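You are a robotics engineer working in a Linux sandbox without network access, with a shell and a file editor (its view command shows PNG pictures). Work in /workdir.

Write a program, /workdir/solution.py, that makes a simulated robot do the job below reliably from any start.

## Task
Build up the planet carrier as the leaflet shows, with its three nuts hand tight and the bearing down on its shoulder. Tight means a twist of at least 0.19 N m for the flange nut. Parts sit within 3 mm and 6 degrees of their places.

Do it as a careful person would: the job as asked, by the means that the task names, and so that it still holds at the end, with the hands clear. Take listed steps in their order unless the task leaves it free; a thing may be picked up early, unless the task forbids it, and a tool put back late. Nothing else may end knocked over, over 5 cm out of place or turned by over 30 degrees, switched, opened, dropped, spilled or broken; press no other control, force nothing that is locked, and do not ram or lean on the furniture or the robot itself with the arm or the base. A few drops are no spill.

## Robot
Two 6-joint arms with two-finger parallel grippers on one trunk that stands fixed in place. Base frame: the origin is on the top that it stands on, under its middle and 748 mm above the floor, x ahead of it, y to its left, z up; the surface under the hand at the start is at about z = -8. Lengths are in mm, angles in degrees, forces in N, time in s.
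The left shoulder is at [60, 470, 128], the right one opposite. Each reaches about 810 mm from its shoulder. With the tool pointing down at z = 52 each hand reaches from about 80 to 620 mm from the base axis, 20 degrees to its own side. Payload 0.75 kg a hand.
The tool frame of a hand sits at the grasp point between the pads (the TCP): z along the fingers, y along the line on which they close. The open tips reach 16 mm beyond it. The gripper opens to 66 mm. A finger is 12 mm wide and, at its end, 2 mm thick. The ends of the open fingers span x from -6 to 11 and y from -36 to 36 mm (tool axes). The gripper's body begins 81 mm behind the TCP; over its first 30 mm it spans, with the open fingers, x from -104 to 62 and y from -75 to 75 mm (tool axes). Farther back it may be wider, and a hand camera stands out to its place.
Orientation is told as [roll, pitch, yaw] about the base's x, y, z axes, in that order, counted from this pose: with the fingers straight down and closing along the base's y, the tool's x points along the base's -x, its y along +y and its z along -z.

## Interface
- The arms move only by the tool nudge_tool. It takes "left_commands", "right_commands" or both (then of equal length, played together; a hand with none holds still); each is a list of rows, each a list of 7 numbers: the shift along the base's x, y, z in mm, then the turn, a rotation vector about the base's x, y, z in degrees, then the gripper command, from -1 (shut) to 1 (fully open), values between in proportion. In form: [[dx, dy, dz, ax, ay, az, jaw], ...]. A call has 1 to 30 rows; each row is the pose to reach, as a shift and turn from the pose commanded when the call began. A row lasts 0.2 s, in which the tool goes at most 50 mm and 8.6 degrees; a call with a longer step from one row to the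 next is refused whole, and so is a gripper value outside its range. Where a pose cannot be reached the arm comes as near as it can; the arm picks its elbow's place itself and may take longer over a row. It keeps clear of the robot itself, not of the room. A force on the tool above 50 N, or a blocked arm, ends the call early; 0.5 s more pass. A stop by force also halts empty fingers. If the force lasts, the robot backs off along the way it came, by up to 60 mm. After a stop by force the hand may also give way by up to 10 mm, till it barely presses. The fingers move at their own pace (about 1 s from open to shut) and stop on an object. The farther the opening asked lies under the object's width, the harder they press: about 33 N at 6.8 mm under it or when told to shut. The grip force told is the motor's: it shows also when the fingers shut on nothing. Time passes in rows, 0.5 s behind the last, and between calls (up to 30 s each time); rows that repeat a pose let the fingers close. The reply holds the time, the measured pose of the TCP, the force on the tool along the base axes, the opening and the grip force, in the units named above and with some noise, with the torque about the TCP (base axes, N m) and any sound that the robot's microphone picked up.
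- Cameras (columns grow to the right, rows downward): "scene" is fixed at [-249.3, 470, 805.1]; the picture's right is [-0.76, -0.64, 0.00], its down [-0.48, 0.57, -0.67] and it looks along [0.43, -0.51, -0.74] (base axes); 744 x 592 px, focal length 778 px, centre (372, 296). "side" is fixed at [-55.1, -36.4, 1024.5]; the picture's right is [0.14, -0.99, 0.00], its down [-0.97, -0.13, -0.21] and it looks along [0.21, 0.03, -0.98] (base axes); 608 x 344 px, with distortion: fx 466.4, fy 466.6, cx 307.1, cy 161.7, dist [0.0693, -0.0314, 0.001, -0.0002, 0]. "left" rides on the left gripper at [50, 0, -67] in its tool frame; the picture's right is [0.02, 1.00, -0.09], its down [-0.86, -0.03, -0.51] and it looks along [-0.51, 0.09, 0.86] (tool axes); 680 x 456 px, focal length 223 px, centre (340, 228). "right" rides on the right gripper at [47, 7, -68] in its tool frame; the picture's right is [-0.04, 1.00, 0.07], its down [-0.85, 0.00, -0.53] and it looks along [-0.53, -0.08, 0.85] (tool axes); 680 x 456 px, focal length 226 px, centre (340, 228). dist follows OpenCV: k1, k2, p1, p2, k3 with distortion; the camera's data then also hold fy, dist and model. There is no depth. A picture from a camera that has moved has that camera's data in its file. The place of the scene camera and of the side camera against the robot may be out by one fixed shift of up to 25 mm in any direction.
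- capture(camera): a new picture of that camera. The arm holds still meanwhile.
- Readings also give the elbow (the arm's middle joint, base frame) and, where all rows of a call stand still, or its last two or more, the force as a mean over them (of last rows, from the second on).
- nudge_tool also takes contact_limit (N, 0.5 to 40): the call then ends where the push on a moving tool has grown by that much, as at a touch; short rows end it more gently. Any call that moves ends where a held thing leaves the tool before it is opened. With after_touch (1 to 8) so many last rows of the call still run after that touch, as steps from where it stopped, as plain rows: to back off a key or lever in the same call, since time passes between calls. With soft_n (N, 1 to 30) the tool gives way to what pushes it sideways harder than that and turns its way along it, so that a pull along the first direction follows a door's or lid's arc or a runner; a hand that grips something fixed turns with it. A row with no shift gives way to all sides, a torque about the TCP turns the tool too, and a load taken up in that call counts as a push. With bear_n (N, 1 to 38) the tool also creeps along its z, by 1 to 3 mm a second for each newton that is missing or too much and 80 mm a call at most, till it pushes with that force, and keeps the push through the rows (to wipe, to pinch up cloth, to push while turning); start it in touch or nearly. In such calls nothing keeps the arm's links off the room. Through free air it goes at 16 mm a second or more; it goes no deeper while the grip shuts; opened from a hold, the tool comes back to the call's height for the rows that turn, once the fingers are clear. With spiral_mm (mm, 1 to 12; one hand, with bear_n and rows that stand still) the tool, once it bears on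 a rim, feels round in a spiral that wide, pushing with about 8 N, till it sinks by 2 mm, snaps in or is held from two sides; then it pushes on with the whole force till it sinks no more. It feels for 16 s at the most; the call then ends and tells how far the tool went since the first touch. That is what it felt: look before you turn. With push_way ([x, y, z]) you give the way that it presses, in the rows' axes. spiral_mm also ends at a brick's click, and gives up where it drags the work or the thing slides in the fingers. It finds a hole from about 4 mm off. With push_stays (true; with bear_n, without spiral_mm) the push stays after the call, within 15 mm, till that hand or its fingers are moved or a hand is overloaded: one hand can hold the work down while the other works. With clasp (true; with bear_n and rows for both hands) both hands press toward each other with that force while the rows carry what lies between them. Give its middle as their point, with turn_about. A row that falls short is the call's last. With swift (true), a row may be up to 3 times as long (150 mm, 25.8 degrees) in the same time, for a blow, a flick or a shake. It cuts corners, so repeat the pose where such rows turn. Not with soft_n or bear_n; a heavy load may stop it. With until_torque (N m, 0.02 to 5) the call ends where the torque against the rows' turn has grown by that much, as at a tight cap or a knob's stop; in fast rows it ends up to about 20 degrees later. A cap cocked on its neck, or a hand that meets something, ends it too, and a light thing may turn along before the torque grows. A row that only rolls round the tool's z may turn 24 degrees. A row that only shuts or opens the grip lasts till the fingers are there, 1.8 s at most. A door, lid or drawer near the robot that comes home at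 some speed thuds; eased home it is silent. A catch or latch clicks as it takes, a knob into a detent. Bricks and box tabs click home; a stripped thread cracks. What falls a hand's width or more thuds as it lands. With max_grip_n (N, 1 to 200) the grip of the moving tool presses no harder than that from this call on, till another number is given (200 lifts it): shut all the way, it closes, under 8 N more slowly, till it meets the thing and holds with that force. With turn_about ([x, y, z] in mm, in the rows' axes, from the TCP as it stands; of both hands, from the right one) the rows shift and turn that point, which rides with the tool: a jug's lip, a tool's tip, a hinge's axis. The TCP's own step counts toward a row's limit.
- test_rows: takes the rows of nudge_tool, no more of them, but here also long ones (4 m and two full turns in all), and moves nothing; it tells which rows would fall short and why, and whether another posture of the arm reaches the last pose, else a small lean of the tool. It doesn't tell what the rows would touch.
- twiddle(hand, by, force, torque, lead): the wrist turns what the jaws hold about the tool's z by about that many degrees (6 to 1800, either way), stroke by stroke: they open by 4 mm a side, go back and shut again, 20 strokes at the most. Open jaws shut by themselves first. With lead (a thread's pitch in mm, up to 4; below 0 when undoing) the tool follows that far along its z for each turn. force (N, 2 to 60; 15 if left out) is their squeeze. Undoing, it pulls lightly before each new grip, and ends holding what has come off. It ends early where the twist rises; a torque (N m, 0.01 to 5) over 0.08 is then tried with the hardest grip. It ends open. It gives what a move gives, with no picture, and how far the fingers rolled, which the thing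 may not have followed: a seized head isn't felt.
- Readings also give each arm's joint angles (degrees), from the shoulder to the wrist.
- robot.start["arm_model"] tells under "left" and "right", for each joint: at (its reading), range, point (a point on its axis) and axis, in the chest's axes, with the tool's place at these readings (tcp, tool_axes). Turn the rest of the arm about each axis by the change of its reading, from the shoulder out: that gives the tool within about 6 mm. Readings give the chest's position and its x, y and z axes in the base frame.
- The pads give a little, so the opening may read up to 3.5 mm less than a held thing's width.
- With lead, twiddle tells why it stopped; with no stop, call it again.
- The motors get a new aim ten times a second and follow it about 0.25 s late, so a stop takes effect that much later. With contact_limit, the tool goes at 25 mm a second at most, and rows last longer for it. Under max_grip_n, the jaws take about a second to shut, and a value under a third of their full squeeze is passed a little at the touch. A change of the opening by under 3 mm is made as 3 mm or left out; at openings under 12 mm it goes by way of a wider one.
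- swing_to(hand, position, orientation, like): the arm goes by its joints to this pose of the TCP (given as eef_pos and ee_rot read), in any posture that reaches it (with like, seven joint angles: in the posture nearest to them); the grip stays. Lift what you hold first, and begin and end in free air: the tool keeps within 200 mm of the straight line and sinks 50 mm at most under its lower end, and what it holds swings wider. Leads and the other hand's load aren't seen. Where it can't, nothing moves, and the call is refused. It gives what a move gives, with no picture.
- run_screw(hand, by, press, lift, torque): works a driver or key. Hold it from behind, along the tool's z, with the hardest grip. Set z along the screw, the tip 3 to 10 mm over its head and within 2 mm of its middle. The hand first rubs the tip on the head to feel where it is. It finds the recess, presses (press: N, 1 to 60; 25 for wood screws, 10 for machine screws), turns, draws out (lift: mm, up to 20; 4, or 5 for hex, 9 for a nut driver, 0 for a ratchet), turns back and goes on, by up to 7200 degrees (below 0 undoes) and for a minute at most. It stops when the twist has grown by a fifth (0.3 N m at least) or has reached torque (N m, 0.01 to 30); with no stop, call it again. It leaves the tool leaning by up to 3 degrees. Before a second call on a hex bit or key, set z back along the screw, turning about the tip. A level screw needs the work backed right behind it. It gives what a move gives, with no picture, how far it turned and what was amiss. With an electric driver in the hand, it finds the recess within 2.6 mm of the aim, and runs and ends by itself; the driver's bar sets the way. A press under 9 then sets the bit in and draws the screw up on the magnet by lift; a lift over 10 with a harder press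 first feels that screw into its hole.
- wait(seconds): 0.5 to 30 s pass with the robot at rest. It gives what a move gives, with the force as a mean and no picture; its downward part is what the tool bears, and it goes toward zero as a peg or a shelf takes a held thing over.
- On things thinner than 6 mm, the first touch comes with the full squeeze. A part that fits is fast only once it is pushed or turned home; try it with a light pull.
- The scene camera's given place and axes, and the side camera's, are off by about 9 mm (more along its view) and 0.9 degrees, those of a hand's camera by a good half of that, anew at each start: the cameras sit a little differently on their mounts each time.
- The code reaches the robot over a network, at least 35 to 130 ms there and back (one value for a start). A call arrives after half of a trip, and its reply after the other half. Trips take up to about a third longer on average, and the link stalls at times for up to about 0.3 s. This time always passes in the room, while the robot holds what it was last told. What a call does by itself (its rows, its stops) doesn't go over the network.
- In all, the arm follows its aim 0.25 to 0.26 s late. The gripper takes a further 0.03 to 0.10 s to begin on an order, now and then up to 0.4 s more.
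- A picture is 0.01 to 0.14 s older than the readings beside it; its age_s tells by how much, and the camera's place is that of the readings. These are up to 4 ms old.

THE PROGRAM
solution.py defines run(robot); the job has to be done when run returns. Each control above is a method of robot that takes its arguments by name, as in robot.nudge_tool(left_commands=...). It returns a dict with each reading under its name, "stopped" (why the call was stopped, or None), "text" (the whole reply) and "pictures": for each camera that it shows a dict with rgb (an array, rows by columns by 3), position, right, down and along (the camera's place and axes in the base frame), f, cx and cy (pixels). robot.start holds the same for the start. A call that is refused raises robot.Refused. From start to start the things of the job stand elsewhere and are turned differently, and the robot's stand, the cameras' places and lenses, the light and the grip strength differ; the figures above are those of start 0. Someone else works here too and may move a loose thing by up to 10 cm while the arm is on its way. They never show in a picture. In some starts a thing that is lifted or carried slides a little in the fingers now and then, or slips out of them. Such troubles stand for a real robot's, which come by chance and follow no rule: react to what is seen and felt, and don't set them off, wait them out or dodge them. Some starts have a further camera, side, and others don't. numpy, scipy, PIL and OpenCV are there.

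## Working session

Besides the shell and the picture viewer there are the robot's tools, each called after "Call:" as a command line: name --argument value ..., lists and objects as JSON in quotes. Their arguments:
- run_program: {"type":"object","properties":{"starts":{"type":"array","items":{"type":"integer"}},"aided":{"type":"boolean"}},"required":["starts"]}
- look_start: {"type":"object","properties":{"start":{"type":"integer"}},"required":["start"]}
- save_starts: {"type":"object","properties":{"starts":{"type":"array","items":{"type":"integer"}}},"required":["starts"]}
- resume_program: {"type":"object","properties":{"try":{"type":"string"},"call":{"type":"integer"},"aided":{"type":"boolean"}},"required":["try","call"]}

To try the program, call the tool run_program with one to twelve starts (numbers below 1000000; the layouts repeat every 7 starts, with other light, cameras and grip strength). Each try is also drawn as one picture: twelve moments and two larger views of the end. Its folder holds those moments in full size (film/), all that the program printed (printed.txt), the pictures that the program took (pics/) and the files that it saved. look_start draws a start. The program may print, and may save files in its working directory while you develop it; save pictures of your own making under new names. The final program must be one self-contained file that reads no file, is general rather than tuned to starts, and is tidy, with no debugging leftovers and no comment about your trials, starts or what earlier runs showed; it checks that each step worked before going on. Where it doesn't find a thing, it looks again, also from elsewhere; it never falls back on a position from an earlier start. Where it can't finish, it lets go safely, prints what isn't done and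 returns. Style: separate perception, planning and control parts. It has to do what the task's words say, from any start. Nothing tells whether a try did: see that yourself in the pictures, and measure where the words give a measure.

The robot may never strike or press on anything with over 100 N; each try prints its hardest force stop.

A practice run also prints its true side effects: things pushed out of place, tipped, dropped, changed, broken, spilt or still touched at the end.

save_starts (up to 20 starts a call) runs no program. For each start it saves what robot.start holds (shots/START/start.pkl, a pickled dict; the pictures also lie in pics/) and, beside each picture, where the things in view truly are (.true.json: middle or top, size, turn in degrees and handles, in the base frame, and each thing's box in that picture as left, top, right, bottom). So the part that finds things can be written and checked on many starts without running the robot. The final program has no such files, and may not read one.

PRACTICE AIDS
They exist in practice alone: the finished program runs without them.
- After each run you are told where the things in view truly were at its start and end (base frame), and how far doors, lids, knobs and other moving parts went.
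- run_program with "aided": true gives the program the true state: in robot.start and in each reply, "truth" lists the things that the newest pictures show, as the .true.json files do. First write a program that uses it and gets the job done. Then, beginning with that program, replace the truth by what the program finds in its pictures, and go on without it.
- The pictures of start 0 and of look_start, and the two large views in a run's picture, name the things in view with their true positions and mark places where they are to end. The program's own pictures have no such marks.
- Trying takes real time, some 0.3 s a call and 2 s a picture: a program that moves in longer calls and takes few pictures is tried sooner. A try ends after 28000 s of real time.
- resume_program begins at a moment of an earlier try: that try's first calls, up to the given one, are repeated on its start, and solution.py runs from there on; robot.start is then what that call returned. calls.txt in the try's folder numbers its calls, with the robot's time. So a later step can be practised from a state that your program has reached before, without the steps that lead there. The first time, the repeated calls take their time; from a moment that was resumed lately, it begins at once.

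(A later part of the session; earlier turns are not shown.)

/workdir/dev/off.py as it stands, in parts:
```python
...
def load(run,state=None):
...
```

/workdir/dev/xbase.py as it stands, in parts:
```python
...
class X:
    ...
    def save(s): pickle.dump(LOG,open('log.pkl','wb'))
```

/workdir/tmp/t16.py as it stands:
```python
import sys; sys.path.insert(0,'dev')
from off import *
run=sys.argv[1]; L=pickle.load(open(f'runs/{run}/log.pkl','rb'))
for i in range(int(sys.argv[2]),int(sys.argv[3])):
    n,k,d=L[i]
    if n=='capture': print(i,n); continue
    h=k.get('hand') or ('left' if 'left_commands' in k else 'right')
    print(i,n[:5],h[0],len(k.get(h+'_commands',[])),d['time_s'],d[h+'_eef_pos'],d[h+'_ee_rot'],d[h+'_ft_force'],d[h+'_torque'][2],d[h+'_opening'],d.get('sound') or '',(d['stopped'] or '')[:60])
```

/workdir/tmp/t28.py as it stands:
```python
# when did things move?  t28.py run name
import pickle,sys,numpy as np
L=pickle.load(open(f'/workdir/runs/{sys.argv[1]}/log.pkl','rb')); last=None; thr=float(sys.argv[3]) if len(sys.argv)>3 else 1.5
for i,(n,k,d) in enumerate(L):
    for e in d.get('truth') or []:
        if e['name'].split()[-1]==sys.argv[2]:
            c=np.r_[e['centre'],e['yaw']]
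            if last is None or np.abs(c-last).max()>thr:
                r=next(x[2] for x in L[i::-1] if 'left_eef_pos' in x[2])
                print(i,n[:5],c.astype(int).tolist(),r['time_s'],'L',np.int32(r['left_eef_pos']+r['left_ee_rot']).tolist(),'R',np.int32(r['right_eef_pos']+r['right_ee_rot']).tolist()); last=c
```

```bash
cd /workdir; cat > tmp/t40.py <<'E'
# sag at the end of long calls: commanded z - measured z
import pickle,sys,numpy as np,collections
for run in sys.argv[1:]:
    L=pickle.load(open(f'/workdir/runs/{run}/log.pkl','rb'))
    cmd={h:np.array(L[0][2][h+'_eef_pos']) for h in('left','right')}
    out=collections.defaultdict(list)
    for i,(n,k,d) in enumerate(L):
        if n=='swing_to': cmd[k['hand']]=np.array(k['position'])
        if n=='nudge_tool':
            h='left' if 'left_commands' in k else 'right'
            rows=np.array(k[h+'_commands']); cmd[h]=cmd[h]+rows[-1,:3]
            if d.get('stopped'): cmd[h]=np.array(d[h+'_eef_pos'])
            elif len(rows)>5 and np.hypot(*rows[-1,:2])>40:
                op=d[h+'_opening']; key='free' if rows[-1,6]>-0.99 else int(round(op/4)*4)
                out[key].append(cmd[h][2]-d[h+'_eef_pos'][2])
    print(run,{k:(int(np.median(v)),int(max(v))) for k,v in sorted(out.items(),key=str)})
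E
python tmp/t40.py 023_start{16,17,19,27,28,29,32,33} 020_start{14,18,20,22,26} 018_start{1,2,5,6}; sed -n 1,275p src/10_shapes.py
```

```text
023_start16 {'free': (8, 20), 16: (5, 14), 20: (9, 10), 24: (18, 24), 44: (-29, 7), 48: (11, 13)}
023_start17 {'free': (4, 16), 12: (8, 11), 16: (6, 12), 20: (8, 11), 24: (14, 14), 44: (9, 12)}
023_start19 {'free': (6, 18), 16: (8, 19), 20: (8, 10), 24: (18, 18), 48: (9, 11), 52: (9, 11)}
023_start27 {'free': (4, 18), 16: (8, 10), 20: (9, 12), 24: (14, 14), 44: (8, 9), 48: (11, 13)}
023_start28 {'free': (6, 17), 16: (8, 13), 24: (11, 14), 28: (15, 15), 48: (6, 9), 52: (13, 14)}
023_start29 {'free': (7, 19), 12: (9, 11), 16: (9, 13), 20: (10, 14), 24: (12, 12), 44: (6, 9), 48: (13, 19)}
023_start32 {'free': (8, 22), 12: (8, 18), 16: (15, 21), 20: (8, 11), 24: (18, 18), 48: (11, 13)}
023_start33 {'free': (4, 17), 16: (7, 15), 20: (9, 10), 24: (16, 16), 48: (8, 11), 52: (11, 13)}
020_start14 {'free': (7, 18), 16: (6, 9), 20: (8, 13), 24: (10, 11)}
020_start18 {'free': (9, 21), 12: (13, 20), 16: (9, 10), 20: (10, 11), 24: (15, 15), 44: (10, 10), 48: (12, 13)}
020_start20 {'free': (8, 22), 16: (9, 11), 20: (8, 11), 24: (15, 15), 44: (9, 9), 48: (10, 12)}
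020_start22 {'free': (5, 19), 12: (9, 9), 20: (7, 17)}
020_start26 {'free': (7, 18), 16: (8, 15), 20: (9, 10), 24: (18, 18), 52: (12, 12)}
018_start1 {'free': (7, 26), 12: (9, 14), 20: (11, 14)}
018_start2 {'free': (5, 17), 16: (7, 11), 20: (8, 11), 24: (16, 16), 48: (11, 12)}
018_start5 {'free': (5, 14), 16: (7, 8), 20: (8, 10), 52: (9, 12)}
018_start6 {'free': (4, 14), 16: (8, 11), 20: (10, 11), 24: (14, 14), 44: (8, 8), 48: (11, 14)}
# ==================================================================================================
# Shapes of the parts and of the gripper
# ==================================================================================================

PLATE_TOP = 13.1
POST_TOP = 38.6
STUD_TOP = 60.8
FLANGE_TOP = 2.5
COVER_TOP = 5.0
SHOULDER_TOP = 20.3
TEETH = 23


def ring(radius, z, count, centre=(0.0, 0.0)):
    """Points and tangents of a level circle."""
    angle = (np.arange(count) + 0.5) * 2 * np.pi / count
    outward = np.c_[np.cos(angle), np.sin(angle), np.zeros(count)]
    return np.r_[centre, z] + radius * outward, np.cross(UP, outward)


def polygon(radii, degrees, z, fractions):
    """Points and tangents of a level polygon whose corners are given in polar form."""
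    corners = np.c_[radii * np.cos(degrees * DEG), radii * np.sin(degrees * DEG), z + 0 * degrees]
    sides = np.roll(corners, -1, axis=0) - corners
    return (np.vstack([corners + sides * f for f in fractions]),
            np.vstack([unit(sides)] * len(fractions)))


def teeth(z):
    degrees = np.add.outer(np.arange(TEETH) * 360 / TEETH, [-4.8, -3.9, -1.6, 1.6, 3.9, 4.8])
    return polygon(np.tile([20.6, 23.0, 25.0, 25.0, 23.0, 20.6], TEETH), degrees.ravel(), z, [0.5])


def ridges(radius, count, heights):
    """Points and tangents of upright edges that stand evenly around the axis."""
    points = [radius * heading(2 * np.pi * i / count) + UP * z for i in range(count) for z in heights]
    return np.array(points), np.tile(UP, (len(points), 1))


def three(radius, degrees):
    return [radius * heading((degrees + 120 * i) * DEG)[:2] for i in range(3)]


PIN_PLACES = three(41.35, 0)
STUD_PLACES = three(52.37, 60)


class Shape:
    """A kind of part at nominal size, with its origin in the middle of its foot.

    rims:      its sharp edges, as points with tangents
    underside: further edges that show only from the side or from below
    solids:    upright cylinders (x, y, radius, bottom, top) that make up its body
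    bore:      the radius of the hole along its axis
    marks:     rings (radius, height, weight) by which it is spotted; a negative weight means teeth
    pinches:   widths and heights at which the pads can take it; the first serves for mounting
    rests:     each tilt in degrees at which it can rest, and up to which tilt it falls into that
    period:    the turn after which it looks the same, None if it is round
    """

    def __init__(self, name, rims, solids, marks, pinches, rests, underside=(), bore=0.0,
                 period=None, smooth=True):
        self.name, self.rims, self.underside, self.marks = name, rims, underside, marks
        self.pinches, self.rests, self.bore, self.period = pinches, rests, bore, period
        self.width, self.pinch = pinches[0][0], UP * pinches[0][1]
        self.solids = np.array(solids, float)
        self.walls = [s for s in self.solids if smooth and s[4] - s[3] > 14]
        self.radius = self.solids[:, 2].max()
        self.height = self.solids[:, 4].max()
        self.skin = np.vstack([
            ring(r, z, 2 + int(r * 1.2), (x, y))[0] for x, y, radius, bottom, top in self.solids
            for r in np.linspace(bore, radius, 2 + int((radius - bore) / 6))
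            for z in np.linspace(bottom, top, 2 + int((top - bottom) / 5) * (r == radius))])

    def settling(self, tilt):
        """The tilt at which the part comes to rest if let go at this one, and how far it falls."""
        if max(self.rests.values()) == 90:
            tilt = min(tilt, 180 - tilt)
        rest = next((rest for rest, limit in self.rests.items() if tilt <= limit), 180)
        return rest, abs(tilt - rest)

    def spun(self):
        """This shape with its edges strewn around the axis, so that its turn doesn't matter."""
        def strewn(curve):
            turns = np.array([rotation(UP * 2.4 * i) for i in range(len(curve[0]))])
            return tuple(np.einsum("ijk,ik->ij", turns, vectors) for vectors in curve)

        spun = copy.copy(self)
        spun.rims, spun.underside = list(map(strewn, self.rims)), list(map(strewn, self.underside))
        return spun

    def joined(self, other, place):
        """This shape with another one mounted on it; edges that turn with that one are left out."""
        whole = copy.copy(self)
        if other.period in (None, self.period):
            whole.rims = self.rims + [(points + place, tangents) for points, tangents in other.rims]
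        whole.solids = np.vstack([self.solids, other.solids + np.r_[place[:2], 0, [place[2]] * 2]])
        whole.height = whole.solids[:, 4].max()
        whole.bore = self.bore if np.any(place[:2]) else 0.0
        return whole

    def outline(self, eye):
        """Points and tangents of the rims and of the walls' silhouettes as seen from `eye`."""
        sideways = unit(eye)[2] < 0.55
        curves, count = (self.rims + list(self.underside), 16) if sideways else (list(self.rims), 8)
        for x, y, radius, bottom, top in self.walls:
            toward = eye[:2] - (x, y)
            if np.hypot(*toward) < 1.5 * radius:
                continue
            levels = np.outer(bottom + (top - bottom) * np.linspace(0.1, 0.9, count), UP)
            for side in (1, -1):
                angle = azimuth(toward) + side * np.arccos(radius / np.hypot(*toward))
                curves.append((levels + (x, y, 0) + radius * heading(angle), np.tile(UP, (count, 1))))
        return np.vstack([c[0] for c in curves]), np.vstack([c[1] for c in curves])

    def hides(self, points, eye, margin):
        """Which points lie behind or inside the body, grown by `margin`, as seen from `eye`."""
        x, y, radius, bottom, top = self.solids.T
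        ray = eye - points
        rise = np.where(np.abs(ray[:, 2:]) < 1e-6, 1e-6, ray[:, 2:])
        low = np.clip((bottom - margin - points[:, 2:]) / rise, 0, 1)
        high = np.clip((top + margin - points[:, 2:]) / rise, 0, 1)
        first, last = np.minimum(low, high), np.maximum(low, high)
        dx, dy = x - points[:, :1], y - points[:, 1:2]
        run = ray[:, :1] ** 2 + ray[:, 1:2] ** 2 + 1e-9
        nearest = np.clip((dx * ray[:, :1] + dy * ray[:, 1:2]) / run, first, last)
        miss = np.hypot(dx - nearest * ray[:, :1], dy - nearest * ray[:, 1:2])
        return ((last > first) & (miss < radius + margin)).any(axis=1)


CARRIER = Shape(
    "carrier",
    rims=[ring(66, PLATE_TOP, 120), ring(66, 0, 120), ring(12.45, PLATE_TOP, 32)]
    + [ring(8.62, PLATE_TOP, 24, c) for c in PIN_PLACES]
    + [ring(r, z, n, c) for c in STUD_PLACES
       for r, z, n in ((9.96, PLATE_TOP, 24), (9.96, POST_TOP, 24), (4.22, STUD_TOP, 16))],
    solids=[(0, 0, 66, 0, PLATE_TOP)]
    + [(*c, 9.96, PLATE_TOP, POST_TOP) for c in STUD_PLACES]
    + [(*c, 5.15, POST_TOP, STUD_TOP) for c in STUD_PLACES],
    marks=[(66, PLATE_TOP, 2), (12.45, PLATE_TOP, 1)],
    pinches=[(132, 7)], rests={0: 0}, bore=12.45, period=120 * DEG)
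COVER = Shape(
    "cover",
    rims=[ring(65.18, COVER_TOP, 120), ring(65.18, 0, 120), ring(15.85, COVER_TOP, 36),
          ring(15.85, SHOULDER_TOP, 36), ring(12.6, 37.3, 36)]
    + [ring(8.39, COVER_TOP, 24, c) for c in PIN_PLACES]
    + [ring(5.39, COVER_TOP, 20, c) for c in STUD_PLACES],
    solids=[(0, 0, 65.18, 0, COVER_TOP), (0, 0, 15.85, COVER_TOP, SHOULDER_TOP),
            (0, 0, 12.4, SHOULDER_TOP, 37.3)],
    marks=[(65.18, COVER_TOP, 2), (12.4, 37.3, 1)],
    pinches=[(25, 30)], rests={0: 50}, period=120 * DEG)
PIN = Shape(
    "pin",
    rims=[ring(7.95, 41.6, 24), ring(6.85, 43, 24), ring(7.95, 1.2, 24)],
    underside=[ring(6.85, 0, 24)],
    solids=[(0, 0, 7.95, 0, 41.6), (0, 0, 6.85, 41.6, 43)],
    marks=[(7.5, 42.2, 1)],
    pinches=[(16, 28), (16, 35), (16, 15), (16, 8)], rests={0: 10, 90: 90})
BUSH = Shape(
    "bush",
    rims=[ring(10.9, 24, 32), ring(8.1, 24, 24), ring(16, FLANGE_TOP, 40)],
    underside=[ring(16, 0, 40), ring(8.6, 0, 24)],
    solids=[(0, 0, 16, 0, FLANGE_TOP), (0, 0, 10.9, FLANGE_TOP, 24)],
    marks=[(10.6, 24, 1), (7.8, 24, 1), (16.1, FLANGE_TOP, 1)],
    pinches=[(21.5, 12), (21.5, 18), (32, 5)], rests={0: 42, 104: 128, 180: 180}, bore=8.1)
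GEAR = Shape(
    "gear",
    rims=[ring(11.7, 22.3, 48), teeth(22.3)],
    underside=[ring(11.7, 0, 48), teeth(0), ridges(25, TEETH, (3, 7, 11, 15, 19))],
    solids=[(0, 0, 25, 0, 22.3)],
    marks=[(11.3, 22, 1), (22.6, 22, -1)],
    pinches=[(50, 11), (50, 18)], rests={0: 50, 90: 90}, bore=11.2, period=2 * np.pi / TEETH,
    smooth=False)
BEARING = Shape(
    "bearing",
    rims=[ring(r, 11.75, 40) for r in (23.37, 19.98, 16.09, 12.46)] + [ring(23.37, 0, 40)],
    underside=[ring(r, 0, 40) for r in (19.98, 16.09, 12.46)],
    solids=[(0, 0, 23.37, 0, 11.75)],
    marks=[(r, 11.75, 1) for r in (23.37, 19.98, 16.09, 12.46)],
    pinches=[(47, 8)], rests={0: 55, 90: 90}, bore=12.46)
NUT = Shape(
    "nut",
    rims=[ring(5, 13, 20), ring(11, 1.5, 32),
          polygon(10.1, np.arange(6) * 60, 13, [0.2, 0.4, 0.6, 0.8])],
    underside=[ring(11, 0, 32), ring(5.3, 0, 20), ridges(10.1, 6, (3, 5, 7, 9, 11))],
    solids=[(0, 0, 11, 0, 1.5), (0, 0, 10.1, 1.5, 13)],
    marks=[(4.9, 13, 1), (9.3, 13, 1), (11, 1.5, 0.5)],
    pinches=[(17, 9), (21.5, 8)], rests={0: 45, 101: 116, 180: 180}, bore=4.9, period=60 * DEG)

KIT = {COVER: 1, BEARING: 1, GEAR: 3, BUSH: 3, NUT: 3, PIN: 3}


class Fitting(NamedTuple):
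    """One step of the leaflet, at nominal size."""
    shape: Shape
    places: list  # where on the carrier these parts go
    entry: float  # height of the part's foot when it meets its counterpart
    seat: float  # height of its foot when it is home
    face: tuple  # the opening and the height at which fingertips can press it home


LEAFLET = [Fitting(PIN, PIN_PLACES, 14, 2, (0, 43)),
           Fitting(BUSH, PIN_PLACES, 45, 14, (26, 3)),
           Fitting(GEAR, PIN_PLACES, 39, 17, (32, 22)),
           Fitting(COVER, [(0, 0)], 61, 40, (28, 22)),
           Fitting(NUT, STUD_PLACES, 61, 46.3, (19, 1.5)),
           Fitting(BEARING, [(0, 0)], 79, 62, (30, 12))]

# Columns (x, y, radius, top) around the mast between the arms, and around an arm's shoulder.
MAST = np.array([(0, 0, 56, 62), (0, 0, 52, 86), (0, 0, 40, 135), (-15, 0, 34, 175),
                 (-34, 0, 34, 220), (-58, 0, 36, 275), (-85, 0, 38, 340)], float)
SHOULDER = np.array([(0, 0, 110, 25), (0, 0, 65, 150), (0, 0, 58, 260)], float)

# One finger's silhouette in the hand's own camera, in tool axes, y counted from its pad.
FINGER = np.array([(22, 70, -52), (18, 50, -30), (14, 27, -21), (13.9, 11.59, -10),
                   (8.89, 0.37, 15.1), (8.89, 0, 15.1), (-1.26, 0, 15.1), (-21.35, 5.62, -40),
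                   (-43.3, 11.75, -100), (-43.3, 150, -100), (22, 150, -52)], float)
FINGER_EDGES = ((3, 4, 14), (5, 6, 5), (6, 7, 20))


def fingers(opening):
    return [(FINGER + (0, opening / 2, 0)) * (1, side, 1) for side in (1, -1)]


class Part:
    """One part: its shape, its pose and the kit's size against the nominal one."""

    def __init__(self, shape, pose, scale):
        self.shape, self.pose, self.scale = shape, pose, scale

    def at(self, pose):
        return Part(self.shape, pose, self.scale)

    def local(self, points):
        return self.pose.inverse().apply(points) / self.scale

    def point(self, local):
        return self.pose.apply(np.multiply(local, self.scale))

    def hides(self, points, eye, margin):
        return self.shape.hides(self.local(points), self.local(eye), margin)

    def columns(self):
        """Upright columns (x, y, radius, top) that hold its solids."""
        x, y, radius, bottom, top = self.shape.solids.T
        columns = np.vstack([np.insert(self.point(np.c_[x, y, z]), 2, radius * self.scale, axis=1)
                             for z in np.linspace(top, bottom, 1 if self.is_upright else 4)])
        columns[:, 3] += columns[:, 2] * np.sin(self.pose.tilt)
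        return columns

    @property
    def skin(self):
        return self.point(self.shape.skin)

    @property
    def middle(self):
        return self.point(UP * self.shape.height / 2)

    @property
    def is_upright(self):
        return self.pose.tilt < 3 * DEG

    @property
    def radius(self):
        return self.shape.radius * self.scale

    @property
    def height(self):
        return self.shape.height * self.scale

    @property
    def width(self):
        return self.shape.width * self.scale
```

```bash
cd /workdir; python tmp/t16.py 023_start32 240 256 | cut -c1-200; python tmp/t16.py 023_start32 1070 1090 | cut -c1-200;  python tmp/t16.py 023_start32 1143 1152 | cut -c1-200; grep -n "TAKE\|FAIL\|FOUND" runs/023_start32/dbg.txt | cut -c1-150
```

```text
240 capture
241 nudge r 2 367.4 [137.8, 81.6, 48.8] [3.1, -1.1, 78.7] [0.8, 3.5, 1.2] 0.04 29.0  
242 nudge r 2 368.4 [138.2, 82.6, 44.8] [3.2, -1.6, 78.6] [0.2, 1.8, 1.2] 0.02 29.0  
243 nudge r 2 369.4 [138.3, 83.1, 42.4] [3.2, -1.8, 78.6] [1.8, 0.6, 1.8] 0.04 29.0  
244 nudge r 2 370.5 [138.1, 82.6, 38.4] [3.1, -1.7, 78.6] [-0.1, 0.8, 1.8] 0.0 29.0  
245 nudge r 2 371.6 [138.4, 82.8, 34.9] [3.1, -1.7, 78.6] [0.6, 0.3, 2.5] 0.04 29.0  
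246 nudge r 2 372.7 [138.9, 82.2, 32.4] [2.9, -1.7, 78.6] [0.8, 2.7, 2.2] 0.04 29.0  
247 nudge r 2 373.8 [138.9, 82.4, 32.4] [2.9, -1.8, 78.5] [-0.2, 0.4, 1.0] 0.05 29.0  
248 nudge r 2 374.8 [139.1, 82.7, 31.1] [2.9, -1.8, 78.5] [-0.1, -0.8, 1.1] 0.04 29.0  
249 nudge r 3 376.3 [139.0, 81.9, 29.6] [2.9, -1.5, 78.5] [-0.7, -5.9, 0.4] 0.04 13.8  
250 capture
251 nudge r 13 379.8 [244.2, -28.4, 60.6] [2.8, 0.7, 68.7] [3.4, 4.2, -1.2] -0.05 13.8  
252 capture
253 nudge r 3 381.4 [244.2, -28.4, 60.6] [2.8, 0.7, 68.7] [1.7, 5.6, -1.6] -0.05 13.8  
254 nudge r 13 384.7 [138.2, 78.9, 57.1] [2.8, -0.2, 79.4] [0.8, 0.2, 0.6] 0.06 13.8  
255 capture
1070 nudge l 2 1385.2 [134.7, -84.4, 34.7] [1.1, 1.3, -68.0] [0.5, -3.4, 0.7] 0.05 29.7  
1071 nudge l 2 1386.3 [134.4, -85.7, 33.6] [0.8, 0.9, -68.0] [0.6, -2.3, 1.2] 0.05 29.7  
1072 nudge l 2 1387.4 [134.3, -84.8, 30.1] [0.9, 1.0, -68.0] [0.7, -3.0, 0.8] 0.03 29.7  
1073 nudge l 2 1388.5 [134.4, -84.7, 28.8] [0.9, 1.0, -68.0] [0.5, -3.4, 0.8] 0.02 29.7  
1074 capture
1075 nudge l 2 1389.7 [134.2, -85.5, 26.8] [0.8, 0.7, -68.1] [0.6, -1.7, 2.1] 0.02 29.7  
1076 nudge l 2 1390.8 [134.0, -85.7, 21.4] [0.8, 0.6, -68.0] [-0.2, 0.7, 0.6] -0.02 29.7  
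1077 nudge l 2 1391.8 [134.4, -85.6, 18.9] [1.3, 0.6, -67.9] [0.1, 0.8, 0.2] -0.01 29.7  
1078 nudge l 2 1393.1 [134.4, -85.4, 16.8] [1.3, 0.6, -67.9] [0.2, -1.9, 0.6] -0.07 29.7  
1079 nudge l 2 1394.2 [134.6, -85.4, 15.7] [1.3, 0.6, -67.9] [1.0, 0.2, 1.9] -0.04 29.7  
1080 nudge l 2 1395.2 [134.5, -85.4, 13.9] [1.2, 0.5, -67.9] [1.3, -2.3, 2.1] -0.05 29.7  
1081 nudge l 3 1396.9 [134.3, -84.9, 11.4] [1.3, 0.5, -67.8] [1.0, -4.5, 4.2] -0.06 15.3  
1082 capture
1083 nudge l 15 1400.8 [277.6, -8.2, 84.1] [-3.6, 0.6, -154.1] [-1.1, -1.9, -0.9] 0.03 15.3  
1084 capture
1085 nudge l 3 1402.3 [277.6, -8.2, 84.1] [-3.6, 0.6, -154.1] [-0.8, -3.0, -0.6] 0.06 15.3  
1086 nudge l 15 1406.1 [134.8, -79.2, 36.4] [1.8, 2.3, -67.8] [0.0, 5.5, -0.8] -0.02 15.3  
1087 capture
1088 nudge l 2 1407.3 [135.0, -84.0, 35.5] [1.4, 1.1, -67.5] [-0.2, 5.9, 0.0] -0.05 15.3  
1089 nudge l 2 1408.4 [135.6, -86.0, 34.7] [1.3, 0.5, -67.5] [0.1, 2.3, 0.9] -0.03 15.3  
1143 nudge l 2 1490.7 [133.7, -88.5, 15.6] [1.3, 0.2, -66.8] [0.6, -1.9, 0.6] -0.05 31.3  
1144 nudge l 2 1491.8 [133.2, -86.4, 11.9] [1.5, 0.9, -66.8] [-0.9, 6.5, 0.4] 0.04 31.3  
1145 nudge l 2 1492.8 [133.4, -88.2, 11.3] [1.4, 0.4, -66.8] [-0.3, -3.6, 0.9] 0.06 31.3  
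1146 nudge l 3 1494.5 [133.4, -88.0, 11.3] [1.4, 0.5, -66.8] [-0.1, -1.3, 0.6] 0.04 15.4  
1147 capture
1148 nudge l 16 1498.6 [333.7, 11.2, 83.4] [-3.5, 0.6, -154.4] [-2.5, 2.4, -2.3] 0.04 15.4  
1149 capture
1150 nudge l 3 1500.2 [333.7, 11.2, 83.4] [-3.5, 0.6, -154.4] [-2.5, 2.9, -2.1] 0.05 15.4  
1151 nudge l 17 1504.3 [134.1, -82.6, 36.1] [1.9, 2.1, -66.9] [-0.1, 7.3, -0.3] -0.08 15.4  
22:TAKE 95 left pin [ 58.81 127.69  -8.49] [ 89.   5. 115.  -1.  62.  39.]
28:FAILURE 114 the arm stopped in row 5 (left hand): the held thing left the tool; the commanded pose is now the measured one
37:FOUND 136 pin [ 51.95 159.54  -1.02] 90
40:TAKE 138 left pin [ 57.14 139.77  -1.02] [  97.    5.  120.  -12.   60. -154.]
56:FOUND 184 pin [141.21  75.62  -1.03] 90
59:TAKE 186 left pin [125.36  88.51  -1.03] [ 93.   8. 126. -62.  37. 101.]
75:FOUND 231 pin [143.09  74.3   11.8 ] 0
77:TAKE 234 right pin [143.09  74.3   -8.64] [81. 45. 50.  3. 84.  2.]
84:FAILURE 252 the carrier has moved
100:FOUND 286 carrier [238.77 -35.81  20.9 ] 0
106:FOUND 299 pin [143.48  74.26  11.84] 0
108:TAKE 302 right pin [143.49  74.26  -8.59] [81. 45. 50.  3. 85.  2.]
132:TAKE 357 left pin [ 66.52 187.15  -8.77] [ 88.  -6. 127.  -1.  60.  -1.]
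156:TAKE 408 left pin [ 74.59 258.47  -8.8 ] [ 85. -20. 140.  -1.  60.   3.]
180:TAKE 458 left bush [166.6  203.87  -9.05] [ 69.   2. 122.  -1.  65.  -3.]
208:TAKE 523 left bush [109.89 298.59  -9.28] [ 73. -24. 148.  -1.  57.   2.]
235:TAKE 581 left bush [ 20.27 104.83  -8.96] [ 102.    3.  122.  -16.   45. -129.]
252:FOUND 630 bush [139.64  45.03   2.59] 0
254:TAKE 632 left bush [139.64  45.03  -8.81] [79. 21. 94. -1. 66. -5.]
281:TAKE 694 left gear [215.   132.35  -8.94] [ 65.  12. 109.  -1.  61.  -1.]
317:TAKE 771 left gear [273.36 269.51  -9.41] [ 44.  -2. 127.  -1.  56. -45.]
323:FAILURE 789 the arm stopped in row 9 (left hand): the held thing left the tool; the commanded pose is now the measured one
331:FOUND 823 gear [261.56 216.21   1.49] 0
333:TAKE 825 left gear [261.55 216.21  -9.11] [ 52.   3. 120.  -1.  58. -28.]
368:TAKE 893 left gear [182.76 368.06  -9.47] [ 40. -28. 151.  -1.  58.   3.]
424:TAKE 1017 right cover [ 203.83 -213.11   -8.18] [ 62.  -3. 125.   3.  56. -40.]
446:TAKE 1067 left nut [130.4  -89.96  -8.55] [83. 50. 46. -1. 86. 15.]
453:FAILURE 1084 the carrier has moved
466:FOUND 1116 carrier [294.86 -17.76  27.8 ] 0
472:FOUND 1128 nut [129.27 -92.64  -2.37] 0
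474:TAKE 1131 left nut [129.27 -92.64  -8.55] [83. 50. 46. -1. 86. 15.]
481:FAILURE 1149 the carrier has moved
```

```bash
cd /workdir
cat > tmp/t41.py <<'E'
import pickle,sys,numpy as np,collections
R=[]
for ri,run in enumerate(sys.argv[1:]):
    L=pickle.load(open(f'/workdir/runs/{run}/log.pkl','rb'))
    cmd={h:np.array(L[0][2][h+'_eef_pos']) for h in('left','right')}; sure={'left':0,'right':0}
    for i,(n,k,d) in enumerate(L):
        if n=='swing_to': cmd[k['hand']]=np.array(k['position']); sure[k['hand']]=1
        if n=='nudge_tool':
            h='left' if 'left_commands' in k else 'right'
            rows=np.array(k[h+'_commands']); cmd[h]=cmd[h]+rows[-1,:3]
            if d.get('stopped') or 'out of reach' in d['text']: cmd[h]=np.array(d[h+'_eef_pos']); sure[h]=0
            elif len(rows)>5 and np.hypot(*rows[-1,:2])>40 and sure[h]:
                sh=np.array([60,470 if h=='left' else -470]); v=cmd[h][:2]-sh; r=np.hypot(*v); e=np.array(d[h+'_eef_pos'])-cmd[h]
                op=d[h+'_opening']; kind=0 if rows[-1,6]>-0.99 else (2 if 22.5<op<28 and d[h+'_ft_force'][2]<-3 else 1)
                R.append((ri,r,-e[2],e[:2]@v/r,np.cross(v/r,e[:2]),kind,rows[-1,2]-rows[-4,2]))
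np.save('/workdir/tmp/sag.npy',R)
E
python tmp/t41.py 023_start{16,17,19,27,28,29,32,33} 020_start{14,18,20,22,26} 018_start{1,2,5,6} 2>/dev/null; python - <<'E'
import numpy as np
R=np.load('/workdir/tmp/sag.npy')
for kind in (0,1,2):
  for a in range(100,650,75):
    m=(R[:,5]==kind)&(R[:,1]>=a)&(R[:,1]<a+75)
    if m.sum(): print(kind,a,m.sum(),'sag',np.percentile(R[m,2],[0,10,50,90,100]).round(),'rad',np.percentile(R[m,3],[0,50,100]).round(),'tan',np.percentile(R[m,4],[0,50,100]).round())
for ri in np.unique(R[:,0]):
    m=(R[:,0]==ri)&(R[:,5]==0); x=(R[m,1]/500)**2; print(ri,np.percentile(R[m,2][x>.5]/x[x>.5],[0,10,50,90,100]).round())
E
```

```text
0 100 93 sag [-43.   0.   2.   4.   7.] rad [-11.  -2.   1.] tan [-2. -0.  5.]
0 175 488 sag [-45.   1.   4.   8.  12.] rad [-14.  -2.   3.] tan [-6.  0.  7.]
0 250 304 sag [-41.   1.   5.   7.  14.] rad [-15.  -1.   3.] tan [-4.  1.  5.]
0 325 422 sag [-43.   2.   9.  12.  16.] rad [-12.  -1.   3.] tan [-4.  1.  9.]
0 400 527 sag [ 1.  7. 11. 16. 21.] rad [-8. -3.  2.] tan [-4.  1.  6.]
0 475 445 sag [ 4.  8. 10. 17. 26.] rad [-6. -3.  1.] tan [-5.  1.  7.]
0 550 40 sag [ 4.  6. 10. 13. 26.] rad [-5. -2.  1.] tan [-5. -1.  7.]
1 175 4 sag [3. 3. 4. 4. 4.] rad [-7. -6. -1.] tan [-2. -1. -0.]
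1 250 12 sag [-41.   4.   5.   6.   8.] rad [-12.  -6.  -0.] tan [-3. -0.  4.]
1 325 52 sag [-40.   3.   7.  10.  14.] rad [-18.  -6.   0.] tan [-3.  1.  6.]
1 400 64 sag [-11.   6.   8.  14.  18.] rad [-7. -5.  0.] tan [-5.  0.  4.]
1 475 129 sag [-30.   8.  11.  13.  21.] rad [-14.  -5.   0.] tan [-12.   1.   5.]
1 550 23 sag [-33.   7.  11.  14.  15.] rad [-17.  -4.  -2.] tan [-3.  3.  6.]
2 250 2 sag [14. 14. 14. 14. 14.] rad [-8. -7. -6.] tan [4. 4. 4.]
2 325 4 sag [13. 14. 15. 16. 16.] rad [-4. -3. -2.] tan [-3. -1. -1.]
2 400 7 sag [13. 14. 16. 19. 22.] rad [-10.  -6.  -3.] tan [-2. -1.  2.]
2 475 10 sag [16. 17. 19. 22. 24.] rad [-9. -7. -5.] tan [-4. -1.  2.]
2 550 2 sag [20. 20. 20. 20. 20.] rad [-8. -7. -7.] tan [-1. -0.  0.]
0.0 [-75.   9.  13.  23.  26.]
1.0 [ 3.  8. 14. 19. 20.]
2.0 [ 3.  5. 10. 19. 21.]
3.0 [ 6.  7. 12. 20. 25.]
4.0 [ 4.  9. 11. 20. 25.]
5.0 [ 1.  4. 10. 18. 20.]
6.0 [ 1.  8. 12. 23. 25.]
7.0 [ 3.  4. 11. 19. 23.]
8.0 [ 1.  7. 10. 19. 21.]
9.0 [ 3.  8. 10. 19. 25.]
10.0 [ 1.  8. 11. 20. 29.]
11.0 [ 2.  8. 11. 19. 21.]
12.0 [ 4.  8. 10. 19. 24.]
13.0 [ 3.  8. 13. 24. 26.]
14.0 [ 2.  8. 11. 21. 26.]
15.0 [ 4.  8.  9. 17. 19.]
16.0 [ 4.  7. 13. 18. 19.]
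```

```bash
cd /workdir; for r in 023_start{17,19,27,28,29,33} 020_start{14,16,17,18,20,22,26} 019_start* 018_start{1,2,5,6} 016_start{0,3}; do r=${r#runs/}; [ -f runs/$r/log.pkl ] && { echo $r; python tmp/t28.py $r carrier 7 | tail -n +2 | cut -c1-130; }; done; ls runs
```

```text
023_start17
912 nudge [199, -27, 24, -70] 1090.8 L [190, 298, 191, 2, 3, -59] R [153, -43, 63, 0, 0, -83]
1064 nudge [199, -34, 24, -78] 1301.3 L [190, 298, 191, 2, 3, -59] R [232, -70, 64, 1, 0, -98]
1105 nudge [207, -25, 24, -84] 1388.3 L [190, 298, 191, 2, 3, -59] R [234, -64, 57, 2, 0, -56]
023_start19
968 nudge [210, 15, 25, -103] 1244.6 L [189, 287, 196, 0, 0, -54] R [157, 26, 67, 0, 0, -84]
1025 nudge [201, 15, 25, -118] 1362.1 L [189, 287, 196, 0, 0, -54] R [153, 40, 58, 1, 0, -57]
1173 nudge [202, 6, 25, -119] 1551.3 L [201, -50, 67, 2, 1, 123] R [189, -289, 193, 0, 0, 56]
1212 nudge [206, 0, 25, -128] 1633.7 L [198, -55, 61, 1, 0, 170] R [190, -289, 193, 0, 0, 56]
023_start27
023_start28
023_start29
519 nudge [231, -68, 25, -112] 601.5 L [184, 285, 193, -2, 0, -57] R [273, -10, 72, 1, 6, 130]
605 nudge [234, -78, 25, -121] 721.2 L [185, 283, 196, -2, 0, -57] R [274, -93, 75, -5, 12, 61]
023_start33
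020_start14
020_start16
5 nudge [243, -186, 24, -106] 9.6 L [190, 26, 159, 0, 1, -73] R [190, -293, 198, 0, 0, 54]
020_start17
1499 nudge [203, -27, 24, -68] 2003.8 L [214, 23, 56, -1, -2, 62] R [186, -288, 192, 0, 1, 55]
1517 nudge [201, -28, 24, -76] 2025.2 L [221, 20, 55, 1, -2, -20] R [186, -288, 192, 0, 1, 55]
1660 nudge [197, -24, 24, -84] 2209.0 L [191, 296, 197, 2, 2, -59] R [150, -28, 60, 0, 0, -84]
1803 nudge [210, -17, 24, -102] 2448.0 L [191, 296, 197, 2, 2, -59] R [225, -63, 56, 2, 0, -77]
1834 nudge [215, -15, 24, -110] 2482.5 L [191, 296, 197, 2, 2, -59] R [224, -62, 57, 0, 0, 99]
1855 nudge [219, -14, 24, -118] 2505.6 L [191, 296, 197, 2, 2, -59] R [222, -62, 54, 0, 0, 77]
020_start18
202 nudge [232, -16, 20, -129] 285.8 L [188, 299, 194, 0, 2, -55] R [244, -27, 60, 2, 0, 68]
1596 nudge [230, -16, 20, -139] 2292.1 L [191, 297, 196, 0, 1, -55] R [274, -2, 55, 2, 0, 62]
1646 nudge [240, -14, 20, -139] 2356.9 L [292, -10, 82, 2, 13, -18] R [185, -284, 193, 3, 0, 55]
1781 nudge [235, -14, 20, -147] 2573.2 L [211, 28, 54, 1, 0, -16] R [185, -282, 197, 3, 0, 54]
020_start20
020_start22
958 nudge [231, -65, 25, -110] 1297.1 L [182, 284, 196, -2, 0, -57] R [274, -35, 74, -5, 1, 27]
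020_start26
018_start1
018_start2
018_start5
018_start6
896 nudge [175, -29, 24, -83] 1120.7 L [183, 294, 189, -1, 2, -53] R [128, -39, 58, -1, -1, 1]
016_start0
1082 nudge [180, -47, 25, -140] 1316.3 L [191, 276, 202, 0, -3, -51] R [143, -4, 63, 0, -1, 58]
016_start3
002_start1
003_start0
004_start0
004_start12
004_start3
004_start4
005_start3
006_start3
007_start3
008_start3
009_start3
010_start3
011_start3
012_start3
013_start3
014_start3
015_start0
016_start0
016_start3
017_start1
017_start2
017_start5
017_start6
018_start1
018_start2
018_start5
018_start6
019_start10
019_start11
019_start13
019_start15
019_start19
019_start7
019_start8
019_start9
020_start14
020_start16
020_start17
020_start18
020_start20
020_start22
020_start26
022_start0
023_start16
023_start17
023_start19
023_start27
023_start28
023_start29
023_start32
023_start33bash: [: too many arguments
```

```bash
cd /workdir; python tmp/t28.py 023_start19 carrier 2.5 | cut -c1-130; L=$(grep -n "TAKE.*nut" runs/023_start19/dbg.txt | head -1 | cut -d: -f1); sed -n "${L},$((L+135))p" runs/023_start19/dbg.txt | cut -c1-120
```

```text
0 start [213, 14, 25, -95] 0.0 L [443, 333, 206, 0, 1, 0] R [283, -44, 244, -1, 0, 0]
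249 nudge [214, 11, 25, -95] 321.9 L [188, -26, 41, 0, 0, -55] R [188, -293, 191, 0, 1, 56]
888 nudge [211, 13, 25, -101] 1141.4 L [246, 52, 62, 0, 0, -164] R [187, -291, 193, 0, 1, 55]
975 nudge [209, 15, 25, -104] 1259.7 L [189, 287, 196, 0, 0, -54] R [155, 28, 67, 0, 0, -84]
989 nudge [205, 16, 25, -105] 1288.4 L [189, 287, 196, 0, 0, -54] R [152, 30, 64, 0, 0, -84]
1007 nudge [204, 19, 25, -107] 1321.2 L [189, 287, 196, 0, 0, -54] R [152, 36, 60, 0, 1, -84]
1025 nudge [201, 15, 25, -118] 1362.1 L [189, 287, 196, 0, 0, -54] R [153, 40, 58, 1, 0, -57]
1156 nudge [202, 12, 25, -118] 1522.6 L [202, -43, 71, 1, 1, 122] R [189, -289, 193, 0, 0, 56]
1164 nudge [202, 9, 25, -119] 1536.3 L [203, -47, 68, 1, 1, 122] R [189, -289, 193, 0, 0, 56]
1173 nudge [202, 6, 25, -119] 1551.3 L [201, -50, 67, 2, 1, 123] R [189, -289, 193, 0, 0, 56]
1197 nudge [202, 3, 25, -120] 1595.0 L [200, -53, 63, 0, 0, 122] R [189, -289, 193, 0, 0, 56]
1203 nudge [203, -1, 25, -119] 1610.5 L [201, -54, 63, 0, 0, -87] R [190, -289, 193, 0, 0, 56]
1204 nudge [202, 2, 25, -120] 1614.9 L [200, -55, 62, 0, 1, 121] R [190, -289, 193, 0, 0, 56]
1212 nudge [206, 0, 25, -128] 1633.7 L [198, -55, 61, 1, 0, 170] R [190, -289, 193, 0, 0, 56]
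TAKE 753 right nut [  27.41 -178.65   -6.13] [ 96.  -1. 128.  -1.  54.  90.]
follow nut [-0.16  0.17  0.36] -1.0 0.79 0.79
follow nut [0.08 0.32 0.03] 0.8 0.78 0.78
shut [-0.45 -0.28  0.04] -0.9570006041061347
follow nut [-0.33 -0.31 -0.03] -0.2 0.78 0.78
PUT 771 [110.    90.    14.59] [85. 49. 49. -1. 83.  3.]
  press [ 0.1 -0.4 -1.3] 0.0 0.3 16.7
  press [-0.7 -2.1 -3.9] 2.0 0.4 16.7
  press [-0.9 -0.5 -7.8] 1.0 0.2 16.7
  press [-0.8  0.1 -8.8] 0.0 0.6 16.7
  press [ -0.9  -1.9 -14. ] 2.0 0.2 16.7
  press [ -0.8  -0.8 -16.3] 1.0 2.2 16.7
  press [ -0.7   0.8 -16.3] 3.1 10.4 16.7
scan nut [([109.0, 89.0, 1.0], 0, -47, 0.71), ([109.0, 89.0, 1.0], 0, -48, 0.71), ([109.0, 89.0, 1.0], 0, -48, 0.71), ([
  scan 2 took 3 4 3
scan nut [([109.0, 89.0, 1.0], 0, -25, 0.73), ([108.0, 88.0, 6.0], 101, 18, 0.22), ([112.0, 88.0, 6.0], 101, 176, 0.19),
  scan 3 took 1 1 3
FOUND 798 nut [109.11  89.02   0.92] 0
  truth [ 1.9 -1.  -0.9] 0
TAKE 800 left nut [109.11  89.02  -5.83] [ 82.  14. 107.   0.  59.  42.]
follow nut [-0.16  0.21  0.08] 0.0 0.81 0.81
follow nut [-0.09 -0.    0.02] 0.5 0.76 0.76
shut [-0.47 -0.69 -0.97] -0.9570006041061347
follow nut [-0.71 -0.71  0.09] -0.8 0.64 0.65
hold nut [ 0.07 -0.01 -0.17] [ 0.03  0.   -0.03] 0.63 0.63
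follow carrier [-0.11  0.01  0.35] -0.3 0.81 0.81
hold nut [ 0.06 -0.01 -0.05] [ 0.    0.   -0.57] 0.67 0.65
follow carrier [-0.12 -0.23  0.02] -0.0 0.81 0.81
above 832 [ 0.26 -0.42  2.51] [66. 23. 86.  0. 70.  1.]
entered [-0.46  1.06 -2.8 ] 0.10000000000000009
  press [ 0.2 -0.  -1.7] 0.0 1.4 16.7
  press [ 0.2 -0.  -1.7] 0.0 9.1 16.7
pressed 10.8
follow carrier [-0.13  0.15 -0.19] -0.1 0.78 0.78
on_seat nut 9.55 0.63 0.1
range 161.18869252785353 -163.81130747214644
stroke 841 -163 6.1 0.08 16.7
follow carrier [-0.15 -0.26 -0.07] 0.1 0.78 0.78
on_seat nut 10.04 0.69 0.0
regrip [ 0.16  0.06 -0.64] [-0.39  0.18  0.31] 16.7
stroke 849 -163 -0.5 0.02 16.7
follow carrier [ 0.18 -0.02  0.01] -0.1 0.77 0.77
on_seat nut 8.79 0.73 0.0
regrip [-0.06 -0.82  0.1 ] [-0.36  0.1   0.17] 16.7
stroke 855 -163 1.1 0.0 16.7
follow carrier [ 0.38 -0.09 -0.01] -0.1 0.79 0.79
on_seat nut 7.43 0.71 0.0
regrip [ 0.62 -0.77  0.37] [-0.38 -0.07 -0.62] 16.7
stroke 860 -163 -0.6 0.08 16.7
follow carrier [ 0.36  0.05 -0.09] -0.1 0.79 0.79
on_seat nut 6.06 0.74 0.0
regrip [-0.18 -0.61  0.5 ] [-0.31  0.23 -1.37] 16.8
stroke 865 -163 0.8 0.09 16.7
follow carrier [-0.25  0.01  0.04] -0.0 0.82 0.82
on_seat nut 4.85 0.76 0.0
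regrip [ 0.46 -0.73  0.38] [-0.27 -0.02 -1.17] 16.8
stroke 870 -163 -0.3 0.05 16.8
follow carrier [-0.02  0.15 -0.15] -0.2 0.82 0.82
on_seat nut 3.6 0.81 0.1
regrip [ 0.26 -0.76  0.37] [-0.4   0.13 -0.15] 16.7
stroke 876 -163 0.8 0.1 16.7
follow carrier [-0.16  0.51  0.17] 0.2 0.82 0.83
on_seat nut 2.35 0.78 0.1
regrip [ 0.81 -0.84  0.14] [-0.13  0.02 -0.81] 16.7
stroke 882 -163 0.5 0.05 16.7
follow carrier [ 0.71 -0.12  0.06] 0.0 0.79 0.8
on_seat nut 0.73 0.8 0.1
regrip [ 0.11 -0.37  0.49] [-0.11  0.01 -0.59] 16.7
STOP stopped in row 13 (left hand): the torque grew by the amount asked; the commanded pose is now the measured one
stroke 888 -98 0.7 -0.18 16.7
follow carrier [-3.61  3.32  0.44] -5.9 0.69 0.69
on_seat nut -0.92 0.81 0.0
regrip [-0.07 -0.66  0.57] [-0.32  0.51  0.45] 16.9
  press [-0.  0.  0.] 0.0 5.7 16.9
  press [ 0.   0.1 -0. ] 2.0 6.7 16.9
  press [ 0.   0.1 -0.1] 5.0 8.9 16.9
  press [ 0.1  0.1 -0.1] 9.5 14.6 16.9
  press [ 0.1  0.1 -0.1] 12.1 17.7 16.9
 tighten -98.2 [242.4  53.2  63.2] 17.0 0.19 0.03 16.9
 tighten -100.6 [242.4  53.4  63.1] 17.2 0.2 0.03 16.9
 tighten -103.0 [242.3  53.4  63.1] 18.0 0.27 0.03 16.9
  press [ 0.  -0.  -0.1] 14.5 19.9 16.9
  press [ 0.   0.  -0.1] 17.6 24.6 16.9
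 tighten -104.6 [242.3  53.6  62.9] 22.4 0.33 0.03 16.9
follow carrier [-0.13 -0.49 -0.29] -0.1 0.76 0.75
on_seat nut -0.72 0.82 0.1
MOUNTED nut 909
TAKE 913 right nut [  38.81 -224.05   -6.2 ] [ 95.  -9. 137.  -1.  53. -24.]
follow nut [0.11 0.16 0.43] -0.2 0.76 0.76
follow nut [-0.12 -0.08 -0.09] 0.3 0.81 0.81
shut [-0.71  1.08 -0.54] -0.9570006041061347
follow nut [-0.39  0.13  0.07] 1.2 0.81 0.81
hold nut [ 0.14  0.01 -0.26] [ 0.03 -0.01  0.41] 0.72 0.72
follow carrier [-0.57 -0.39 -0.21] -0.0 0.83 0.83
hold nut [ 0.12  0.01 -0.27] [0.01 0.   1.23] 0.72 0.71
follow carrier [0.28 0.19 0.19] 0.0 0.81 0.81
above 949 [-0.01 -0.05  0.85] [79. 33. 71. -1. 76. 28.]
entered [ 0.06  0.13 -3.15] -0.5
  press [ 0.  -0.  -1.1] 0.0 -0.3 16.7
  press [ 0.1  0.2 -1.1] 2.0 11.5 16.7
pressed 11.0
follow carrier [-0.13  0.16 -0.06] 0.1 0.79 0.79
on_seat nut 11.71 0.77 0.0
range -161.01608287447445 163.9839171255256
stroke 958 163 7.9 0.08 16.7
follow carrier [0.53 0.5  0.15] -0.8 0.79 0.79
on_seat nut 9.3 0.81 0.1
regrip [-1.05 -0.39 -1.58] [-0.01 -0.41  0.66] 16.7
stroke 968 164 1.5 0.03 16.7
follow carrier [-1.13  1.5   0.27] -1.0 0.81 0.81
on_seat nut 7.89 0.76 0.1
regrip [-1.32 -1.96 -0.13] [-0.18  0.11  0.43] 16.7
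stroke 975 163 0.4 0.01 16.8
follow carrier [-1.5   0.68 -0.22] -0.8 0.81 0.83
on_seat nut 6.5 0.72 0.1
regrip [-0.87 -1.03 -0.54] [0.21 0.44 0.11] 16.7
stroke 981 163 0.8 0.06 16.7
follow carrier [-1.47  0.21  0.06] -0.6 0.83 0.83
on_seat nut 5.1 0.74 0.0
regrip [-1.12 -0.09 -0.53] [ 0.63  0.74 -0.14] 16.8
stroke 989 164 3.1 0.04 16.8
follow carrier [-1.94  0.54 -0.26] -0.6 0.83 0.83
on_seat nut 3.97 0.74 0.1
regrip [-1.33 -0.52 -0.14] [ 0.81  0.74 -0.14] 16.8
stroke 996 163 -0.3 0.08 16.8
follow carrier [-0.8   2.07  0.2 ] -1.4 0.85 0.85
on_seat nut 2.79 0.78 0.0
regrip [-0.07 -0.04 -1.28] [ 0.82  0.03 -0.35] 16.8
stroke 1007 164 6.8 0.03 16.7
follow carrier [-0.28  1.39 -0.07] -0.7 0.83 0.83
on_seat nut 1.24 0.79 0.1
regrip [0.9  0.68 0.74] [ 0.88 -0.27  0.19] 16.7
stroke 1016 164 3.6 0.04 16.7
follow carrier [0.2  0.87 0.09] -0.8 0.84 0.84
on_seat nut -0.06 0.77 0.0
regrip [-1.07 -0.53 -0.45] [0.71 0.22 0.11] 16.8
```

```bash
cd /workdir; grep -n "STOP\|SWING\|FAILURE" runs/023_start16/dbg.txt | cut -c1-150 | head; python - <<'E'
import pickle,numpy as np
L=pickle.load(open('/workdir/runs/023_start16/log.pkl','rb'))
cmd={h:np.array(L[0][2][h+'_eef_pos']) for h in('left','right')}; shown=0
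for i,(n,k,d) in enumerate(L):
    if n=='swing_to': cmd[k['hand']]=np.array(k['position']); print(i,'swing',k['hand'],np.round(k['position']),d[k['hand']+'_eef_pos'],d['stopped'])
    if n=='nudge_tool':
        h='left' if 'left_commands' in k else 'right'
        rows=np.array(k[h+'_commands']); cmd[h]=cmd[h]+rows[-1,:3]
        if d.get('stopped'): cmd[h]=np.array(d[h+'_eef_pos'])
        e=d[h+'_eef_pos']-cmd[h]
        if e[2]>25 and shown<6: shown+=1; print(i,h,len(rows),e.round(),d[h+'_ft_force'],d['text'][:100].replace('\n',' '))
E
```

```text
31:STOP stopped in row 2 (left hand): the held thing left the tool; the commanded pose is now the measured one
32:FAILURE 130 the arm stopped in row 2 (left hand): the held thing left the tool; the commanded pose is now the measured one
148:STOP stopped in row 5 (left hand): the held thing left the tool; the commanded pose is now the measured one
149:FAILURE 393 the arm stopped in row 5 (left hand): the held thing left the tool; the commanded pose is now the measured one
348:FAILURE 852 the cover does not go on
423:FAILURE 1067 the cover does not go on
515:FAILURE 1328 the cover does not go on
587:FAILURE 1542 the cover does not go on
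656:FAILURE 1749 the cover does not go on
719:FAILURE 1937 the cover does not go on
2 swing left [190. 291. 200.] [190.8, 292.0, 199.8] None
4 swing right [ 190. -291.  200.] [190.4, -292.3, 199.5] None
134 swing left [185. 292. 200.] [184.1, 291.9, 200.1] None
398 swing left [171. 213. 105.] [169.4, 215.1, 101.6] None
553 left 2 [  7. -12.  38.] [1.4, -0.1, 37.6] time_s: 629.9 left_eef_pos: [261.1, -10.3, 47.4] left_ee_rot: [-1.8, 1.0, -82.2] left_ft_force: [1.4
682 left 2 [  4. -12.  35.] [-1.2, 4.8, 31.0] time_s: 765.7 left_eef_pos: [197.9, -33.0, 47.3] left_ee_rot: [0.1, 1.8, -42.0] left_ft_force: [-1.2
683 left 2 [  5. -14.  40.] [-0.1, 0.4, 33.9] time_s: 766.6 left_eef_pos: [198.0, -33.0, 47.3] left_ee_rot: [0.1, 1.8, -42.0] left_ft_force: [-0.1
684 left 2 [  5. -15.  41.] [0.1, 5.1, 32.1] time_s: 767.7 left_eef_pos: [198.0, -33.0, 47.1] left_ee_rot: [0.1, 1.7, -42.0] left_ft_force: [0.1,
685 left 2 [  5. -17.  45.] [1.2, 0.1, 41.4] time_s: 768.9 left_eef_pos: [198.0, -33.0, 47.1] left_ee_rot: [0.1, 1.8, -41.9] left_ft_force: [1.2,
2212 swing left [185. 292. 200.] [185.8, 292.2, 197.2] None
2248 right 2 [-6. -9. 26.] [-0.3, -0.1, 0.7] time_s: 2598.3 left_eef_pos: [185.8, 292.3, 197.2] left_ee_rot: [-1.9, 2.2, -56.0] left_ft_force: [1
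2464 swing left [185. 292. 200.] [185.8, 292.1, 197.5] None
2724 swing left [185. 292. 200.] [184.9, 291.9, 198.0] None
```

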